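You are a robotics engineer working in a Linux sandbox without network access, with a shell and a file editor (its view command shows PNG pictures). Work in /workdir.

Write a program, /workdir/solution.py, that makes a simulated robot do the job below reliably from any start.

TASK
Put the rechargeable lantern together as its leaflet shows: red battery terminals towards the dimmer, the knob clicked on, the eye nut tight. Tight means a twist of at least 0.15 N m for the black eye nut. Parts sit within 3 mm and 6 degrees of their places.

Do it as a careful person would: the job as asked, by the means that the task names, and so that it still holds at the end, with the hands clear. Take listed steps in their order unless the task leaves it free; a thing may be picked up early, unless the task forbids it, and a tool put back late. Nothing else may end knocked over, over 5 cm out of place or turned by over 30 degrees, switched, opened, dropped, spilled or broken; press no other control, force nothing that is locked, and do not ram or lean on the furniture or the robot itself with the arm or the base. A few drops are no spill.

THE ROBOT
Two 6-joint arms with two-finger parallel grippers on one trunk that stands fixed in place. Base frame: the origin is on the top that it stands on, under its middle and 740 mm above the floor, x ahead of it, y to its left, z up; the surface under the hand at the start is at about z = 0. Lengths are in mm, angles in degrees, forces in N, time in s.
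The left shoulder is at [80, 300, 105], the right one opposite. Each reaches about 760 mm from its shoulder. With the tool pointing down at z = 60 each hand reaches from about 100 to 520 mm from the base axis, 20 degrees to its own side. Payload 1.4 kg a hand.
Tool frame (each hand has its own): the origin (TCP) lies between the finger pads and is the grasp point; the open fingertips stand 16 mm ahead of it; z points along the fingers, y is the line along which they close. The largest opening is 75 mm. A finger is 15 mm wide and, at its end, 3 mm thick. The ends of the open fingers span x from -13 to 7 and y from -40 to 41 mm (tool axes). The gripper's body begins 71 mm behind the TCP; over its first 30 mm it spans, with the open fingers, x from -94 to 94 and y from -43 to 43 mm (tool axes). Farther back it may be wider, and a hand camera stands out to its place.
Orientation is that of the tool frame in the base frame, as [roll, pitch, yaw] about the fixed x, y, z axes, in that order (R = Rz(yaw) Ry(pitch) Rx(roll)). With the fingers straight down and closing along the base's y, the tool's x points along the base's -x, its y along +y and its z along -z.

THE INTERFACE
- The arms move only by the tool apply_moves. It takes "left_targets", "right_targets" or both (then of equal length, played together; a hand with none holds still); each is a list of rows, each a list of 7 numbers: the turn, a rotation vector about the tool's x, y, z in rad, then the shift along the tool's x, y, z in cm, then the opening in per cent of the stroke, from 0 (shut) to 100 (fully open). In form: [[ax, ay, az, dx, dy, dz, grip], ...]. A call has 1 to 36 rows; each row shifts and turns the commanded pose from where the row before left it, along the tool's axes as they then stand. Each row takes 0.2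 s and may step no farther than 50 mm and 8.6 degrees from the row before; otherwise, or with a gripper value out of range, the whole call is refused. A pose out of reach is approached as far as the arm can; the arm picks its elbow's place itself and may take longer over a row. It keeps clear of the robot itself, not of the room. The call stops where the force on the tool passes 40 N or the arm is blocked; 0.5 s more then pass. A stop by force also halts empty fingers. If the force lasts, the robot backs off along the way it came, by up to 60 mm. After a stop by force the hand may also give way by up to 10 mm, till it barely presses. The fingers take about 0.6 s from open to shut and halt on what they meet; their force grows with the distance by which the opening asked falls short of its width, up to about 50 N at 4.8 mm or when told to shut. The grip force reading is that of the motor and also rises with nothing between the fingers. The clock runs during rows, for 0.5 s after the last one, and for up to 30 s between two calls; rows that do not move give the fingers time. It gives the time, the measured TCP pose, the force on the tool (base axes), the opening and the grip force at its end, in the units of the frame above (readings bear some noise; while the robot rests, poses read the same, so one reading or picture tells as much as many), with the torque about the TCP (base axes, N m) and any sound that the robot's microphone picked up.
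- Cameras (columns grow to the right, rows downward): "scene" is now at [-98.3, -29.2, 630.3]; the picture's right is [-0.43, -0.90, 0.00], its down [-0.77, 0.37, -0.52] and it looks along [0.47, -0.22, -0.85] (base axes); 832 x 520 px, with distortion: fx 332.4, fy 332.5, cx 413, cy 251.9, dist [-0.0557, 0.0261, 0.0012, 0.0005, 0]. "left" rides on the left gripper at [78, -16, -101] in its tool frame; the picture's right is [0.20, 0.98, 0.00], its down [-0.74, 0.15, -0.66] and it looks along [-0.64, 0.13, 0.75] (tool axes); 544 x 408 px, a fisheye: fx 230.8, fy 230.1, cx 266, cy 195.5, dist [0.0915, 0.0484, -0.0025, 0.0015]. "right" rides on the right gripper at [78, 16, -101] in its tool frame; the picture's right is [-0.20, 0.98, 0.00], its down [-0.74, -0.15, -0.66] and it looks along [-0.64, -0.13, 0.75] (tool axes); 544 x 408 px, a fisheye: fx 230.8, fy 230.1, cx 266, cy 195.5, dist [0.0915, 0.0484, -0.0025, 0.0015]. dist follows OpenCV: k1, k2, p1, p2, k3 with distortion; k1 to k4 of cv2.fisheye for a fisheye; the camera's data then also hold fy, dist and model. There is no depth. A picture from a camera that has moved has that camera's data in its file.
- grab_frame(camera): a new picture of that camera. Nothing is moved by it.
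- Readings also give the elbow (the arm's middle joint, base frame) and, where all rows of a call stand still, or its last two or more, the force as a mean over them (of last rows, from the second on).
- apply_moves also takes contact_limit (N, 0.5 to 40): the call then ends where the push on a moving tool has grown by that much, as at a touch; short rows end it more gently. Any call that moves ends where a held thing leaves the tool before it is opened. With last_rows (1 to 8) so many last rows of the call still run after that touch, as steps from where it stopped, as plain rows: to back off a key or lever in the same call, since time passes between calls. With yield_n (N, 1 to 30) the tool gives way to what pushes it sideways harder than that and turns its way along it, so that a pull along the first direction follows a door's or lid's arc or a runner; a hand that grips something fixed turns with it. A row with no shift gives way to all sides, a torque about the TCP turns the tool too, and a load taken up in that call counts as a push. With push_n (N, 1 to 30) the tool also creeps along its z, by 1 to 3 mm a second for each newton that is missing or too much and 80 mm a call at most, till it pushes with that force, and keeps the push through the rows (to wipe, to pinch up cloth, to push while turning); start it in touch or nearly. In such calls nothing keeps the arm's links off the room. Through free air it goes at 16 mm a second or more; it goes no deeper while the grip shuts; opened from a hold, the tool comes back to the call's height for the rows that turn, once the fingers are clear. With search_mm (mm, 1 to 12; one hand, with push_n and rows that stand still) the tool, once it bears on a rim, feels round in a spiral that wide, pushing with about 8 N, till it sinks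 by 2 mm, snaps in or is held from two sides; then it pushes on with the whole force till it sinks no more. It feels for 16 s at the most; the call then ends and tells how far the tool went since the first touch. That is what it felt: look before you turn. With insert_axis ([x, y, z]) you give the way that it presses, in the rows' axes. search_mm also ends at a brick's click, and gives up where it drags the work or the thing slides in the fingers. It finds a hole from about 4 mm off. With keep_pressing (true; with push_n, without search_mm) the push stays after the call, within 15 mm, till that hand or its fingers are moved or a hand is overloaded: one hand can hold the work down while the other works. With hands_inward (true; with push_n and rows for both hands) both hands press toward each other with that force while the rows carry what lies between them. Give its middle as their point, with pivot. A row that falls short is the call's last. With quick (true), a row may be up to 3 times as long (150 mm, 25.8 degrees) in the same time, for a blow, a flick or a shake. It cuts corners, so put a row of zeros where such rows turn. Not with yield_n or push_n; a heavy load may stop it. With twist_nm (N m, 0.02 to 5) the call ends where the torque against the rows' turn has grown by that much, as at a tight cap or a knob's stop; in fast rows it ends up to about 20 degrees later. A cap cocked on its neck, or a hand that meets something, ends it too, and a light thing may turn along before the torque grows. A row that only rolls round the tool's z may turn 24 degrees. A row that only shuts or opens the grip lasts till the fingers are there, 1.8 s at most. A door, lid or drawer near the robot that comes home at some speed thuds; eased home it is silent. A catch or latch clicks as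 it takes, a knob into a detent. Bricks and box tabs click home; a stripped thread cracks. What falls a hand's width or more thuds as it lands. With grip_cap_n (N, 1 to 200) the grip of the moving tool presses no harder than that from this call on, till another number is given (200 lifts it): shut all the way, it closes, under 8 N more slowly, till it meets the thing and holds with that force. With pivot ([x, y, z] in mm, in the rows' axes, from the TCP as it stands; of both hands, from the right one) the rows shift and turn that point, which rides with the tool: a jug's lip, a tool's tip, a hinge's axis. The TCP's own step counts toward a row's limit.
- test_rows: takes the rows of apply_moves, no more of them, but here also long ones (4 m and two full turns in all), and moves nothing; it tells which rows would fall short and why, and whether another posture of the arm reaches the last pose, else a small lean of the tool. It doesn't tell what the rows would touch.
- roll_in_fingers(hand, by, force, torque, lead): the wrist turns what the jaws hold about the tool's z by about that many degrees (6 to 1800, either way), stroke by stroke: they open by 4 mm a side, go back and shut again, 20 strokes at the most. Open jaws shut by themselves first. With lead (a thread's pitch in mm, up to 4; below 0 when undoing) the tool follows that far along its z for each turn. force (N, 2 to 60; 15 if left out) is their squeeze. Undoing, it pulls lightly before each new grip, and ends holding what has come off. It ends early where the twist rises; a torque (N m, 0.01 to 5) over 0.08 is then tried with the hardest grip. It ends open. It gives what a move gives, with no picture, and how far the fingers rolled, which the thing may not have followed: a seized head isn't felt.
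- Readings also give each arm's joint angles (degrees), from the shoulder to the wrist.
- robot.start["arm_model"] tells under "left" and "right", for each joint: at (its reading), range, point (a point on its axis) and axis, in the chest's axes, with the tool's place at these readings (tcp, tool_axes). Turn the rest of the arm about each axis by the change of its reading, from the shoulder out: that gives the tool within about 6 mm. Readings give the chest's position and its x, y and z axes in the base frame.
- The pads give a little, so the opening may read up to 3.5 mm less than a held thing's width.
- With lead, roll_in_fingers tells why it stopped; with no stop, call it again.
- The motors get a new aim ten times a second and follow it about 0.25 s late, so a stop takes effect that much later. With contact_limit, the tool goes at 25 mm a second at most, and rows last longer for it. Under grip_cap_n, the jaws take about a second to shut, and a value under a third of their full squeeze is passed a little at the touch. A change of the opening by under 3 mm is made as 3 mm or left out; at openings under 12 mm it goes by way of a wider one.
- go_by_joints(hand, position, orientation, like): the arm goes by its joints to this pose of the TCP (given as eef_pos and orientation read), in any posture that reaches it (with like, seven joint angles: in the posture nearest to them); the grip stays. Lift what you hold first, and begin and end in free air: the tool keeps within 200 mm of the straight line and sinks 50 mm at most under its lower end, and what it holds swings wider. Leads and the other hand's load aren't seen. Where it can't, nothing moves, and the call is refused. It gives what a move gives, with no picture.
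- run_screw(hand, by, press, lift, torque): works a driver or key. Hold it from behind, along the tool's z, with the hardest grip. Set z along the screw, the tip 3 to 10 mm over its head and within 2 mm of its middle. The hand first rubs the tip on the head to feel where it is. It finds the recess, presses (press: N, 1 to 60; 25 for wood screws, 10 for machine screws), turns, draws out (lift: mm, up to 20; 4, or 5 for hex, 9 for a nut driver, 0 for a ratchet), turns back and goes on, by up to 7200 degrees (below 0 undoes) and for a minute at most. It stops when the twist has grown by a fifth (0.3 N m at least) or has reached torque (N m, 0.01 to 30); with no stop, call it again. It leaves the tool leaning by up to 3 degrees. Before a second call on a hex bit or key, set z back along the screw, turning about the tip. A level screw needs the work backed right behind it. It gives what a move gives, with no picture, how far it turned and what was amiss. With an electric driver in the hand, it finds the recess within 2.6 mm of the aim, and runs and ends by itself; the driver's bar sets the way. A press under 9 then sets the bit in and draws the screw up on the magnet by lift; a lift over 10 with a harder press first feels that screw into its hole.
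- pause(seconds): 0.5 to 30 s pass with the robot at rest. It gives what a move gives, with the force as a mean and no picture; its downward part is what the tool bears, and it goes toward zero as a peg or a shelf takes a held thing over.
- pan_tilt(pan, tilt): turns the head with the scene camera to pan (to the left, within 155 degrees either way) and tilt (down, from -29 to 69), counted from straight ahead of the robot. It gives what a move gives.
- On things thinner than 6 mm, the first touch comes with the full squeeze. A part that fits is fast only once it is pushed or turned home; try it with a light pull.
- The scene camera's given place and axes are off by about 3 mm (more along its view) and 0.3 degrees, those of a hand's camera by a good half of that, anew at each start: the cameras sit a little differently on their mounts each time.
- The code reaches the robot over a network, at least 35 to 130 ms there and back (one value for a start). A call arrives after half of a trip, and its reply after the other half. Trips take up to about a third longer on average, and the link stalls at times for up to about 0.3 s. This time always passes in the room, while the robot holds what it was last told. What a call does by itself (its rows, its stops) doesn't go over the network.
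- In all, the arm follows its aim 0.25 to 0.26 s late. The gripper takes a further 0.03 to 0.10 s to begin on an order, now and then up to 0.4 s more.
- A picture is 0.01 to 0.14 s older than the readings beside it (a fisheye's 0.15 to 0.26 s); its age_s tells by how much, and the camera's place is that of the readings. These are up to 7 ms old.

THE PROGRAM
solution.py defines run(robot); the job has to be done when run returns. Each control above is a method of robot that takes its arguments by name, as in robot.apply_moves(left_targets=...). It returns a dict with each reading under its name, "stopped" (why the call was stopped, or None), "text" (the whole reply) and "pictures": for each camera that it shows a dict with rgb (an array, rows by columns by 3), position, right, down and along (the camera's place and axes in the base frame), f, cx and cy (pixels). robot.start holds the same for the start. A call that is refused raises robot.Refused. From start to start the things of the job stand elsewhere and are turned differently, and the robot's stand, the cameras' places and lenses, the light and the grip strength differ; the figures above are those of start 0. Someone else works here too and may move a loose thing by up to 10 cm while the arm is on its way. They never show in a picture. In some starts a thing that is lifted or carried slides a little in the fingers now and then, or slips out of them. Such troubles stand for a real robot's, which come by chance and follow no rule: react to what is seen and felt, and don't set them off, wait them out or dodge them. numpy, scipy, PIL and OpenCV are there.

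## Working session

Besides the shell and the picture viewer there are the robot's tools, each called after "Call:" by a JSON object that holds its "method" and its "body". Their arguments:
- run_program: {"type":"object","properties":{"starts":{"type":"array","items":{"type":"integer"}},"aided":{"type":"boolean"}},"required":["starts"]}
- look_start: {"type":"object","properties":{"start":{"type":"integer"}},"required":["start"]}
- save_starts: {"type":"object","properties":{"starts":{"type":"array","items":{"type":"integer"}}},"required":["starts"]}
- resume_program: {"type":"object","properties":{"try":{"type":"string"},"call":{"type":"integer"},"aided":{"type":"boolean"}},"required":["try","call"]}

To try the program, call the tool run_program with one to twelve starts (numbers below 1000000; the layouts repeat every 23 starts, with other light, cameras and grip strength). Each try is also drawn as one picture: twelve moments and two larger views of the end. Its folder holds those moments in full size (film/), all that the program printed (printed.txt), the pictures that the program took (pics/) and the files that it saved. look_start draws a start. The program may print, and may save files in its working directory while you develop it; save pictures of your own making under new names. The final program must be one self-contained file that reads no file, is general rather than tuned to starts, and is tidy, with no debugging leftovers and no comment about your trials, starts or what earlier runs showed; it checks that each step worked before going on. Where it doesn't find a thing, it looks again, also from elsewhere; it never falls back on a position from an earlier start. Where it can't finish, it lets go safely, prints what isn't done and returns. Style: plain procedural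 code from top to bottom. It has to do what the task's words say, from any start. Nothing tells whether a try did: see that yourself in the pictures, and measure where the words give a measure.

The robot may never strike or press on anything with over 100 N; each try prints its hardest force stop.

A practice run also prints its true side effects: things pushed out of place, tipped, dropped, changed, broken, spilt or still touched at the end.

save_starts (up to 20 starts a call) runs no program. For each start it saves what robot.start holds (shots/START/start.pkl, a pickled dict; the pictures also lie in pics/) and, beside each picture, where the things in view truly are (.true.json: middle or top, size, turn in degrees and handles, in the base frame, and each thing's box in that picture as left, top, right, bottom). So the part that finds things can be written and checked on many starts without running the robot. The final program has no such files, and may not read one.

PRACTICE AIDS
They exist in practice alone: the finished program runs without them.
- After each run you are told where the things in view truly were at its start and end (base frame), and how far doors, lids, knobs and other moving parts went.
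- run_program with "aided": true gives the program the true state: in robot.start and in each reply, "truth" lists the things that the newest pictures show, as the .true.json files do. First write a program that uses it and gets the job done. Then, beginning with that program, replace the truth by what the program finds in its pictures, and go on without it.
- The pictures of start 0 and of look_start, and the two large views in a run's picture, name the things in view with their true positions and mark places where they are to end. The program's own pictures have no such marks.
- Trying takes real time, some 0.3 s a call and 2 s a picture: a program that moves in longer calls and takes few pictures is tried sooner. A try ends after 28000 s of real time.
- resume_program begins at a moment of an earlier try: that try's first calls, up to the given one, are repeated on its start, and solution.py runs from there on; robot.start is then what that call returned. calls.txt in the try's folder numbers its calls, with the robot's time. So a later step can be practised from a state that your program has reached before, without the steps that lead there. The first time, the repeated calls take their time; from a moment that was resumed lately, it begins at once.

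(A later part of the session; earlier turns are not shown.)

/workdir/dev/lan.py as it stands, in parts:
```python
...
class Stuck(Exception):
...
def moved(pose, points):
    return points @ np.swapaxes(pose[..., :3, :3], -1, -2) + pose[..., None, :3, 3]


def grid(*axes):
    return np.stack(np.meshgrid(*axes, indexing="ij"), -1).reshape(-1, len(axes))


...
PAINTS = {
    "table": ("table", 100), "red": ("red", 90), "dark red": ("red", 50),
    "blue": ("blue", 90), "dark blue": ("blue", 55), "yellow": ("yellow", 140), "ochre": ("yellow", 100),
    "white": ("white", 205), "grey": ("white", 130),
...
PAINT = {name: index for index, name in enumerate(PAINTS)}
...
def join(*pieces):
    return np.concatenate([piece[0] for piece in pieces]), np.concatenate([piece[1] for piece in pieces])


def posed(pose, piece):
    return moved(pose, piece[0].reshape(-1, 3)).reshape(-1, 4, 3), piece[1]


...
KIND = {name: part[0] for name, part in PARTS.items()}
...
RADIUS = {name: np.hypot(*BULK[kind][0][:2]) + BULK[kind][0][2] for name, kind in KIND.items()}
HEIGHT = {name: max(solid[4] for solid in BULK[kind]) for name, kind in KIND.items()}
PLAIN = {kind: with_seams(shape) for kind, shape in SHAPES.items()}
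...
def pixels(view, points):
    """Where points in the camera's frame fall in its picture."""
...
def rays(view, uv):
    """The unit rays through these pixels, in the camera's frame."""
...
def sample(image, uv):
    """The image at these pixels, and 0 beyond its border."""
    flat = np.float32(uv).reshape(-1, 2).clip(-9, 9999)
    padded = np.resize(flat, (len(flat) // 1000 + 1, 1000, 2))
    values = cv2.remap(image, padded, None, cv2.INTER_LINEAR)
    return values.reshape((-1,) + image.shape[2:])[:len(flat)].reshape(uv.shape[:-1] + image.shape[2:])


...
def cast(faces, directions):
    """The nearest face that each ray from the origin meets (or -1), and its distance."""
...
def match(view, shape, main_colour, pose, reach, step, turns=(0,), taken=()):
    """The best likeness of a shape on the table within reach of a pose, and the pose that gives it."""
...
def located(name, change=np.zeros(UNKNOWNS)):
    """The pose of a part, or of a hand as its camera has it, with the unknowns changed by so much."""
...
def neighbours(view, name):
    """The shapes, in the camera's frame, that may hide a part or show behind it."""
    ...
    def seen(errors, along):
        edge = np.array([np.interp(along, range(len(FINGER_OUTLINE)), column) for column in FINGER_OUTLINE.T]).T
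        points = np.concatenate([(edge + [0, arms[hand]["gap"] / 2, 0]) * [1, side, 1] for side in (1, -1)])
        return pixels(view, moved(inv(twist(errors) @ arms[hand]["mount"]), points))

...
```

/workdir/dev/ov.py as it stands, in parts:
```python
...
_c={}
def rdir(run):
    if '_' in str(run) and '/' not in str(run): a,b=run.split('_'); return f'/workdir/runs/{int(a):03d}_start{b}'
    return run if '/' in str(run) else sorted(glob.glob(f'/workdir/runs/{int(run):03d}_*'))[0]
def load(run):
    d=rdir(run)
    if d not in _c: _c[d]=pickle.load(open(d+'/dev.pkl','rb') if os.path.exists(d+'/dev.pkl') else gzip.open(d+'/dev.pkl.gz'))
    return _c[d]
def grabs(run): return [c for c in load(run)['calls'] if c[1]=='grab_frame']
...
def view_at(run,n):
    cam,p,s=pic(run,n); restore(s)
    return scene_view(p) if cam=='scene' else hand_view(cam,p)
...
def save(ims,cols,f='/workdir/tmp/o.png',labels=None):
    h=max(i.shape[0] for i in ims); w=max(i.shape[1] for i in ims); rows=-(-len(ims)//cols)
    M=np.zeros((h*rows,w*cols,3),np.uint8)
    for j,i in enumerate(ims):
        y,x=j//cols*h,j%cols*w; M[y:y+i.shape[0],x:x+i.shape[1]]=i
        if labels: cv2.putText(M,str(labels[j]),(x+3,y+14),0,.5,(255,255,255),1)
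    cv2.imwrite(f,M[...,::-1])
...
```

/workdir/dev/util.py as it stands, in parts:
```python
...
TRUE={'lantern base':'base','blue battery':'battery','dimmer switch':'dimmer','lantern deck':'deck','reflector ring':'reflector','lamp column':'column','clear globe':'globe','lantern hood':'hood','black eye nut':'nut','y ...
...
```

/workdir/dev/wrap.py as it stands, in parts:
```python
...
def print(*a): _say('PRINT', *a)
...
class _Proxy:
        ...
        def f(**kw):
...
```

Call:
{"method": "run_program", "body": {"starts": [47,104,108,112], "aided": true}}

```text
start 47: the program ran to its end; ended at 708 s after 400 calls; force stops 0; side effects: none; picture: runs/023_start47/film.png
truly, at the start (base frame, mm): lantern base middle [329.0, -145.0, 79.0], turned -38.0 degrees; blue battery middle [185.0, -75.0, 17.0], turned -179.0 degrees; blue battery middle [227.0, -248.0, 17.0], turned 114.0 degrees; dimmer switch middle [353.0, 90.0, 27.0], turned 57.0 degrees; lantern deck middle [266.0, 37.0, 18.0], turned -48.0 degrees; reflector ring middle [437.0, -316.0, 7.0], turned 83.0 degrees; lamp column middle [607.0, -482.0, 32.0], turned 100.0 degrees; clear globe middle [495.0, -215.0, 42.0], turned 135.0 degrees; lantern hood middle [587.0, -382.0, 14.0], turned -144.0 degrees; yellow dimmer knob middle [87.0, 74.0, 8.0], turned 111.0 degrees; black eye nut middle [475.0, -372.0, 15.0], turned -146.0 degrees; lantern leaflet middle [613.0, -40.0, 133.0], turned -52.0 degrees
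truly, at the end (base frame, mm): lantern base middle [328.0, -145.0, 79.0], turned -38.0 degrees; blue battery middle [299.0, -131.0, 34.0], turned -119.0 degrees; lantern deck middle [280.0, 58.0, 18.0], turned -35.0 degrees; clear globe middle [545.0, -208.0, 42.0], turned -103.0 degrees; clamp disc middle [-178.0, 604.0, 5.0], turned -52.0 degrees; burnt transformer middle [-249.0, 687.0, 14.0], turned -32.0 degrees; scrap tray middle [-248.0, 474.0, 12.0], turned -52.0 degrees; new transformer middle [-353.0, 603.0, 14.0], turned 18.0 degrees; amplifier chassis middle [-467.0, 785.0, 27.0], turned -52.0 degrees
placed 0 cpu 19 real 918

start 104: the program ran to its end; ended at 651 s after 377 calls; force stops 0; side effects: wl lamp on the floor; picture: runs/023_start104/film.png
truly, at the start (base frame, mm): lantern base middle [250.0, -228.0, 79.0], turned 128.0 degrees; blue battery middle [416.0, -359.0, 17.0], turned -145.0 degrees; blue battery middle [285.0, -24.0, 17.0], turned -24.0 degrees; dimmer switch middle [388.0, 40.0, 27.0], turned 93.0 degrees; lantern deck middle [409.0, -114.0, 18.0], turned -177.0 degrees; reflector ring middle [563.0, -335.0, 7.0], turned 89.0 degrees; lamp column middle [395.0, -418.0, 32.0], turned -134.0 degrees; clear globe middle [487.0, -475.0, 42.0], turned 47.0 degrees; lantern hood middle [508.0, -225.0, 14.0], turned -132.0 degrees; yellow dimmer knob middle [283.0, 46.0, 8.0], turned 171.0 degrees; black eye nut middle [322.0, -355.0, 15.0], turned -139.0 degrees; lantern leaflet middle [576.0, 5.0, 133.0], turned -61.0 degrees
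truly, at the end (base frame, mm): blue battery middle [215.0, -82.0, 17.0], turned 64.0 degrees; dimmer switch middle [169.0, -2.0, 27.0], turned -179.0 degrees; lantern deck middle [434.0, -159.0, 18.0], turned -46.0 degrees; reflector ring middle [494.0, -426.0, 7.0], turned 166.0 degrees; lamp column middle [-71.0, -949.0, -729.0], turned -105.0 degrees; lantern hood middle [267.0, 185.0, 14.0], turned -22.0 degrees; yellow dimmer knob middle [209.0, 5.0, 8.0], turned 158.0 degrees; black eye nut middle [336.0, -326.0, 14.0], turned -9.0 degrees; scrap tray middle [-152.0, 511.0, 12.0], turned -59.0 degrees; clamp disc middle [-68.0, 632.0, 5.0], turned -59.0 degrees; burnt transformer middle [-130.0, 723.0, 14.0], turned -39.0 degrees; new transformer middle [-242.0, 651.0, 14.0], turned 11.0 degrees
placed 0 cpu 28 real 882

start 108: the program ran to its end; ended at 701 s after 397 calls; force stops 0; side effects: none; picture: runs/023_start108/film.png
truly, at the start (base frame, mm): lantern base middle [364.0, -42.0, 79.0], turned 23.0 degrees; blue battery middle [514.0, 24.0, 17.0], turned -160.0 degrees; blue battery middle [235.0, -64.0, 17.0], turned -121.0 degrees; dimmer switch middle [214.0, -8.0, 27.0], turned 7.0 degrees; lantern deck middle [394.0, 336.0, 18.0], turned 84.0 degrees; reflector ring middle [535.0, -138.0, 7.0], turned -50.0 degrees; lamp column middle [532.0, -224.0, 32.0], turned -94.0 degrees; clear globe middle [489.0, -357.0, 42.0], turned 38.0 degrees; lantern hood middle [202.0, -325.0, 14.0], turned 94.0 degrees; yellow dimmer knob middle [414.0, 133.0, 8.0], turned -76.0 degrees; black eye nut middle [357.0, -294.0, 15.0], turned -102.0 degrees; lantern leaflet middle [663.0, 11.0, 133.0], turned -80.0 degrees
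truly, at the end (base frame, mm): lantern base middle [369.0, -40.0, 79.0], turned 22.0 degrees; blue battery middle [354.0, -57.0, 25.0], turned 180.0 degrees; blue battery middle [143.0, -618.0, 17.0], turned 80.0 degrees; lantern deck middle [392.0, 198.0, 18.0], turned 88.0 degrees; reflector ring middle [340.0, -243.0, 7.0], turned 27.0 degrees; lamp column middle [266.0, 22.0, 11.0], turned -77.0 degrees; clear globe middle [418.0, -431.0, 42.0], turned 168.0 degrees; lantern hood middle [573.0, -388.0, 14.0], turned 150.0 degrees; yellow dimmer knob middle [290.0, 575.0, 8.0], turned 98.0 degrees; black eye nut middle [444.0, -252.0, 10.0], turned 69.0 degrees; scrap tray middle [145.0, 798.0, 12.0], turned -80.0 degrees
placed 0 cpu 19 real 905

start 112: the program ran to its end; ended at 783 s after 413 calls; force stops 0; side effects: none; picture: runs/023_start112/film.png
truly, at the start (base frame, mm): lantern base middle [554.0, -247.0, 79.0], turned -75.0 degrees; blue battery middle [233.0, -247.0, 17.0], turned -47.0 degrees; blue battery middle [154.0, 138.0, 17.0], turned -103.0 degrees; dimmer switch middle [146.0, -160.0, 27.0], turned 3.0 degrees; lantern deck middle [307.0, -91.0, 18.0], turned 129.0 degrees; reflector ring middle [506.0, -97.0, 7.0], turned -43.0 degrees; lamp column middle [332.0, -255.0, 32.0], turned 96.0 degrees; clear globe middle [445.0, -445.0, 42.0], turned 5.0 degrees; lantern hood middle [615.0, -416.0, 14.0], turned 84.0 degrees; yellow dimmer knob middle [338.0, 74.0, 8.0], turned -53.0 degrees; black eye nut middle [433.0, -107.0, 15.0], turned -123.0 degrees; lantern leaflet middle [589.0, 68.0, 133.0], turned -48.0 degrees
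truly, at the end (base frame, mm): lantern base middle [453.0, -253.0, 79.0], turned -80.0 degrees; blue battery middle [221.0, 20.0, 17.0], turned 98.0 degrees; dimmer switch middle [449.0, -229.0, 31.0], turned 14.0 degrees; lantern deck middle [329.0, -146.0, 18.0], turned 174.0 degrees; reflector ring middle [291.0, -290.0, 7.0], turned 25.0 degrees; lantern hood middle [585.0, -433.0, 14.0], turned 129.0 degrees; yellow dimmer knob middle [132.0, 622.0, 8.0], turned -101.0 degrees; black eye nut middle [316.0, -399.0, 15.0], turned -10.0 degrees; clamp disc middle [-211.0, 599.0, 5.0], turned -48.0 degrees; burnt transformer middle [-289.0, 676.0, 14.0], turned -28.0 degrees; scrap tray middle [-271.0, 464.0, 12.0], turned -48.0 degrees; new transformer middle [-386.0, 584.0, 14.0], turned 22.0 degrees
placed 0 cpu 25 real 1021
```

```bash
cd /workdir/dev; for r in 47 104 108 112; do echo == $r; grep -E "FALLEN|PRINT|!!" ../runs/023_start$r/log.txt | sed 's/  */ /g; s/\.0//g' | cut -c1-120; done; python3 - <<'E'
import sys,re; sys.path.insert(0,'/workdir/dev')
from ov import *
S=[]
for r in (47,104,108,112):
    for l in open(rdir(f'23_{r}')+'/log.txt'):
        m=re.match(r'\[ *(\d+)\] FALLEN ([\w ]+) (\[.*?\]) (\S+) (\S+) (\[.*?\]) \[(.*)\]',l)
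        if m: S.append(dict(run=f'23_{r}',name=m[2],centre=np.array(eval(m[3])),yaw=float(m[4]),tilt=float(m[5]),z=eval(m[6]),where=np.array(m[7].split(),float),first=int(m[1]),shots=[]))
        m=re.match(r'\[ *(\d+)\] SHOT',l)
        if m: S[-1]['shots'].append(int(m[1]))
pickle.dump(S,open('/workdir/tmp/fallen.pkl','wb'))
ims=[];lab=[]
for s in sorted(S,key=lambda s:KIND[s['name']]):
    if s['tilt']<5 and s['z'][0]<1: continue
    for n in s['shots'][:2]:
        v=view_at(s['run'],n); u=pixels(v,moved(inv(v['pose']),s['centre'][None]))[0]; sz=int(np.clip(3.2*max(RADIUS[s['name']],HEIGHT[s['name']]/2)*1.3+25,60,200))
        ims.append(cv2.resize(cv2.getRectSubPix(v['rgb'],(sz,sz),(float(u[0]),float(u[1]))),(150,150),interpolation=cv2.INTER_CUBIC)); lab.append(f"{s['run'][3:]} {n} t{s['tilt']:.0f}")
save(ims,10,labels=lab)
E
```

```text
== 47
[ 56] FALLEN first battery [299, -131, 34] -119 42 [4, 64] [ 306.77 -123.68 51.13]
[ 87] FALLEN second battery [266, -555, 17] 60 0 [0, 35] [ 2454 -577.44 66.15]
[ 125] FALLEN dimmer [249, -441, 8] -177 90 [0, 16] [ 293.12 -427.73 77.87]
[ 171] !! heard: thud
[ 171] !! stopped in row 17 (right hand): the held thing left the tool; the commanded pose is now the measured one
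[ 171] PRINT Trouble('the right hand was stopped: stopped in row 17 (right hand): the held thing left the tool; the comm
[ 201] FALLEN nut [304, -720, 10] -88 129 [-13, 33] [ 331.52 -712.57 82.63]
[ 237] FALLEN column [438, -473, 11] 93 90 [-3, 26] [ 384.55 -504.89 734]
[ 272] FALLEN globe [545, -208, 42] -103 0 [0, 84] [ 559.32 -220.16 66.36]
[ 306] FALLEN reflector [426, -331, 7] -107 0 [0, 13] [ 414.89 -327.78 75.19]
[ 341] FALLEN hood [626, -402, 14] -34 0 [0, 27] [ 628.68 -408.55 74.73]
[ 380] FALLEN deck [280, 58, 18] -35 0 [0, 35] [277.61 63.33 81.4 ]
== 104
[ 83] FALLEN first battery [215, -82, 17] 64 0 [0, 35] [214.26 -62.23 66.79]
[ 118] FALLEN second battery [329, -505, 34] -126 62 [4, 64] [ 329.24 -518.94 55.23]
[ 147] PRINT Trouble('no free way for the right hand')
[ 191] FALLEN nut [336, -326, 14] -9 90 [-6, 34] [ 327.64 -292.73 86.25]
[ 220] !! heard: thud, thud, thud
[ 221] !! heard: thud, thud
[ 253] FALLEN globe [308, -753, 42] 128 0 [0, 84] [ 302.56 -760.46 63.65]
[ 289] FALLEN reflector [494, -426, 7] 166 0 [0, 13] [ 487.21 -416.31 75.4 ]
[ 325] FALLEN hood [267, 185, 14] -22 0 [0, 27] [257.52 189.11 78.37]
[ 357] FALLEN deck [434, -159, 18] -46 0 [0, 35] [ 432.82 -159.39 77.55]
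== 108
[ 61] FALLEN first battery [354, -57, 25] 180 90 [14, 36] [339.13 -65.12 49.16]
[ 94] FALLEN second battery [143, -618, 17] 80 0 [0, 35] [ 131.27 -642.72 71.71]
[ 126] FALLEN dimmer [261, -507, 8] -125 90 [0, 16] [ 3087 -522.59 81.67]
[ 172] !! heard: thud
[ 173] FALLEN knob [290, 575, 8] 98 90 [-2, 19] [219.2 602.85 75.23]
[ 207] FALLEN nut [444, -252, 10] 69 127 [-13, 33] [ 395.93 -245.93 86.72]
[ 243] FALLEN column [266, 22, 11] -77 90 [-3, 26] [242.26 3.73 692]
[ 275] FALLEN globe [418, -431, 42] 168 0 [0, 84] [ 428.56 -440.82 70.25]
[ 310] FALLEN reflector [340, -243, 7] 27 0 [0, 13] [ 329.9 -235.36 73.82]
[ 342] FALLEN hood [628, -371, 14] 149 0 [0, 27] [ 632.48 -381.71 81.13]
[ 377] FALLEN deck [392, 198, 18] 88 0 [0, 35] [403.12 189.39 79.18]
== 112
[ 56] FALLEN first battery [290, -520, 17] -113 0 [0, 35] [ 288.53 -539.63 64.52]
[ 97] PRINT Trouble('no free way for the left hand')
[ 140] FALLEN dimmer [449, -229, 31] 14 0 [4, 58] [ 447.35 -221.64 53.29]
[ 180] FALLEN knob [132, 622, 8] -101 88 [0, 17] [ 95.37 635.57 777]
[ 216] FALLEN nut [316, -399, 15] -10 0 [0, 31] [ 318.3 -3972 85.54]
[ 252] FALLEN column [398, -720, 11] -157 90 [-3, 26] [ 3746 -703.93 66.94]
[ 287] FALLEN globe [464, -550, 42] 111 0 [0, 84] [ 473.88 -557.8 676]
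[ 326] FALLEN reflector [291, -290, 7] 25 0 [0, 13] [ 292.38 -2777 75.16]
[ 361] FALLEN hood [585, -433, 14] 129 0 [0, 27] [ 594.74 -436.75 81.33]
[ 393] FALLEN deck [329, -146, 18] 174 0 [0, 35] [ 330.28 -142.54 77.87]
```

View /workdir/tmp/o.png

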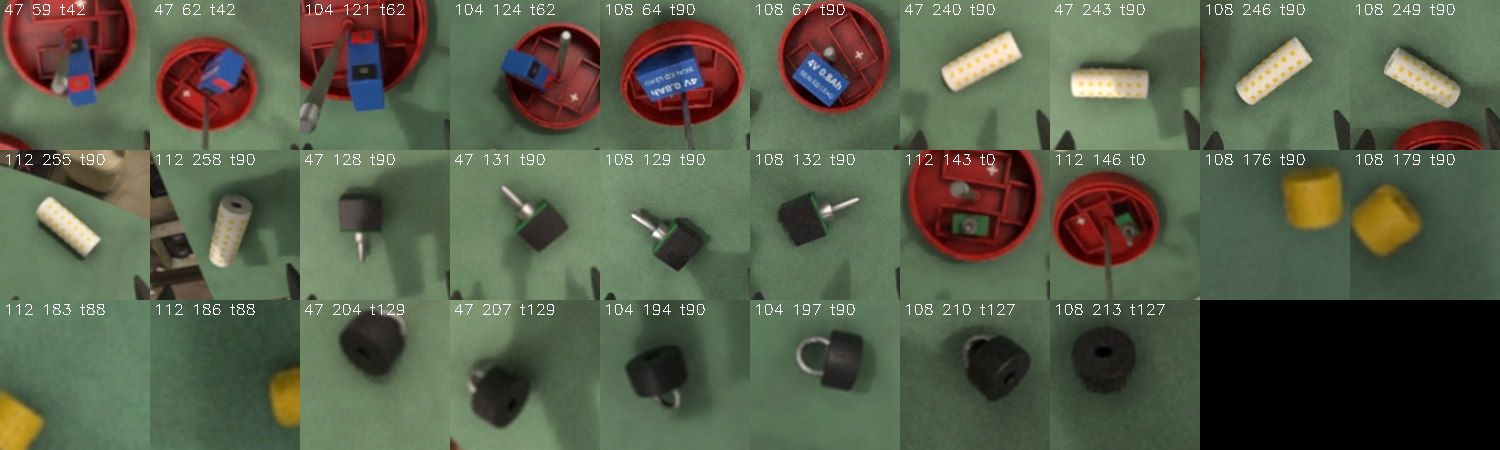

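```bash
cd /workdir/dev; cat > hv.py <<'E'
from ov import *
import re, ov
# collect every check_hold event with truth into one file (picture, state, truth)
E=[]
for d in sorted(glob.glob(f'/workdir/runs/{int(sys.argv[1]):03d}_*')):
    cnt={}
    for l in open(d+'/log.txt'):
        m=re.match(r'\[ *(\d+)\] +check_hold\((\w+),([\w ]+)\).*mid \[(.*?)\] yaw (\S+) tilt (\S+) TRUE (\[.*?\]) (\S+) (\S+)',l)
        if m: E.append(dict(run=d,n=int(m[1]),hand=m[2],name=m[3],mid=np.array(m[4].split(),float),yaw=float(m[5]),tilt=float(m[6]),tc=np.array(eval(m[7])),tyaw=float(m[8]),ttilt=float(m[9]),nofit='NOFIT' in l))
pickle.dump(E,open(f'/workdir/tmp/holds{sys.argv[1]}.pkl','wb'))
for e in E:
    ye=(e['yaw']-e['tyaw']+90)%180-90 if KIND[e['name']] in ('battery','dimmer','deck') else 0
    if abs(e['tilt']-e['ttilt'])>3.5 or abs(ye)>4 or e['nofit']: print(e['run'][-3:],e['n'],e['name'],'tilt',e['tilt'],e['ttilt'],'yawerr',ye,'z',e['mid'][2],e['tc'][2],'NOFIT'*e['nofit'])
E
python3 hv.py 22 | grep -v ^107 | head -40; python3 - <<'E'
import sys; sys.path.insert(0,'/workdir/dev')
from ov import *
import ov
E=pickle.load(open('/workdir/tmp/holds22.pkl','rb')); seen=set()
def stats(v,name,paints):
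    shape=join(posed(inv(v['pose'])@located(name),PLAIN[KIND[name]]),*neighbours(v,name)); nf=len(PLAIN[KIND[name]][0])
    uv=grid(np.arange(100,440,3.),np.arange(20,400,3.)); hit=cast(shape[0],rays(v,uv))[0]; out=[]
    r,g,b=sample(cv2.GaussianBlur(v['image'],(0,0),.6),uv).T; f=np.c_[(r-g)/(r+g+12),(g-b)/(g+b+12),(r+g+b)/300]
    for p in paints:
        m=(hit>=0)&(hit<nf)&(shape[1][hit]==PAINT[p])
        if m.sum()>8: out.append(p+':'+' '.join('%.2f/%.2f'%tuple(np.percentile(f[m,k],[20,80])) for k in range(3)).replace('0.','.'))
    return out
for e in E:
    k=(e['run'],KIND[e['name']])
    if KIND[e['name']] in('battery','dimmer') and e['mid'][2]<50 and k not in seen:
        seen.add(k); v=view_at(e['run'],e['n'])
        print(e['run'][-3:],*stats(v,e['name'],['dark blue'] if 'batt' in e['name'] else ['black','green','steel']),*(stats(v,'base',['dark red']) if 'batt' in e['name'] else []))
    if len(ov._c)>1: ov._c.clear()
E
```

```text
100 450 dimmer tilt 0.7 3.0 yawerr -16.0 z 81.58 81.0 
100 471 dimmer tilt 0.9 14.0 yawerr -1.0 z 33.58 37.0 
103 125 second battery tilt 9.3 5.0 yawerr 1.0 z 65.36 65.0 
106 242 second battery tilt 1.3 6.0 yawerr 1.0 z 178.44 177.0 
106 246 second battery tilt 0.9 6.0 yawerr 1.0 z 178.88 178.0 
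106 250 second battery tilt 0.3 5.0 yawerr 0.0 z 179.85 179.0 
106 254 second battery tilt 0.2 5.0 yawerr 1.0 z 182.71 182.0 
106 259 second battery tilt 0.4 5.0 yawerr 1.0 z 37.85 38.0 
106 537 knob tilt 0.6 1.0 yawerr 0 z 84.63 86.0 NOFIT
108 232 first battery tilt 0.8 5.0 yawerr 0.0 z 23.1 24.0 
108 321 dimmer tilt 11.2 1.0 yawerr -6.0 z 31.13 31.0 
108 540 dimmer tilt 4.9 1.0 yawerr 0.0 z 32.8 31.0 
112 620 globe tilt 4.0 0.0 yawerr 0 z 86.59 89.0 
t47 446 column tilt 4.6 1.0 yawerr 0 z 191.55 197.0 
t47 450 column tilt 0.4 4.0 yawerr 0 z 200.01 206.0 
100 dark blue:.08/.25 -.23/-.16 .62/.73 dark red:.39/.66 .03/.07 .24/.82
100 black:.22/.38 .03/.07 .32/.35 green:-.24/-.17 .19/.22 .58/.84 steel:-.05/.02 .03/.10 .48/.75
101 dark red:.36/.61 .03/.07 .25/.72
101 black:.01/.08 .07/.10 .16/.21 green:-.22/-.08 .14/.24 .31/.41 steel:-.05/-.00 .07/.10 .43/.69
102 dark blue:.08/.23 -.27/-.16 .69/1.05 dark red:.43/.62 .03/.07 .27/.83
103 dark blue:-.16/.03 -.28/-.25 .60/.77 dark red:.31/.63 .02/.06 .34/.87
103 black:.06/.16 .04/.09 .10/.17 green:-.23/-.02 .10/.23 .33/.41 steel:-.04/.03 .06/.10 .37/.72
104 dark red:.42/.65 .04/.08 .32/.79
105 dark blue:.10/.28 -.26/-.15 .54/.70 dark red:.38/.62 .03/.07 .27/.70
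106 dark blue:-.00/.13 -.18/-.15 .56/.72 dark red:.45/.65 .03/.09 .21/.61
106 black:.01/.07 .07/.11 .09/.18 green:-.21/-.05 .08/.24 .30/.80 steel:.00/.03 .06/.09 .41/.84
107 dark red:.30/.60 .02/.06 .41/.87
108 dark blue:-.06/.11 -.23/-.18 .90/1.01 dark red:.32/.66 .02/.07 .29/1.02
108 black:.01/.11 .07/.15 .07/.15 green:-.24/-.09 .15/.26 .23/.36 steel:-.05/.01 .07/.11 .38/.68
111 dark blue:-.10/.10 -.21/-.06 .39/.55 dark red:.50/.58 .11/.16 .43/.58
111 black:.23/.42 .01/.10 .21/.25 green:-.27/-.17 .20/.25 .50/.63 steel:-.03/.05 .04/.11 .29/.56
112 dark blue:.05/.16 -.25/-.14 .44/.61 dark red:.45/.62 .04/.09 .21/.53
112 black:-.04/.10 .08/.13 .12/.23 green:-.09/-.01 .10/.15 .30/.55 steel:-.05/.01 .06/.11 .42/.75
t47 dark blue:.21/.38 -.23/-.13 .67/.83 dark red:.36/.58 .03/.07 .31/.76
t47 black:.01/.06 .05/.08 .22/.28 green:-.20/-.07 .13/.22 .42/.60 steel:-.02/.02 .06/.09 .51/.93
```

```bash
cd /workdir/dev; python3 - <<'E'
import sys,re; sys.path.insert(0,'/workdir/dev')
from ov import *
S=pickle.load(open('/workdir/tmp/fallen.pkl','rb'))
ims=[];lab=[];i2=[]
L_=[(s['run'],n) for s in S if s['name']=='knob' for n in [s['first']]+s['shots']]+[('23_108',c[0]) for c in grabs('23_108') if 155<c[0]<165][-2:]
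for r,n in L_:
    v=view_at(r,n); t=[x for c in load(r)['calls'] if c[0]==n for x in c[3]['truth'] if 'knob' in x['name']][0]; print(n,t['centre'],t['yaw'],t['tilt'])
    y=cv2.blur(v['yellow']*v['clear'],(15,15)); u=pixels(v,moved(inv(v['pose']),np.array([t['centre']])))[0]; m=np.zeros_like(y); cv2.circle(m,tuple(np.int32(u).tolist()),50,1,-1); u=np.unravel_index((y*m).argmax(),y.shape)[::-1]
    ims.append(cv2.resize(cv2.getRectSubPix(v['rgb'],(44,44),(float(u[0]),float(u[1]))),(150,150),interpolation=cv2.INTER_CUBIC)); lab.append(f"{r[3:]} {n}")
    i2.append(cv2.resize(cv2.getRectSubPix(np.uint8(255*np.dstack([v['hole'],v['yellow']*.5,v['hole']])),(44,44),(float(u[0]),float(u[1]))),(150,150),interpolation=cv2.INTER_CUBIC))
save(ims+i2,10,labels=lab+lab)
E
```

```text
173 [290.0, 575.0, 8.0] 98.0 90
176 [290.0, 575.0, 8.0] 98.0 90
179 [290.0, 575.0, 8.0] 98.0 90
182 [290.0, 575.0, 8.0] 98.0 90
180 [132.0, 622.0, 8.0] -101.0 88
183 [132.0, 622.0, 8.0] -101.0 88
186 [132.0, 622.0, 8.0] -101.0 88
189 [132.0, 622.0, 8.0] -101.0 88
161 [414.0, 133.0, 8.0] -76.0 0
164 [415.0, 132.0, 61.0] -76.0 1
```

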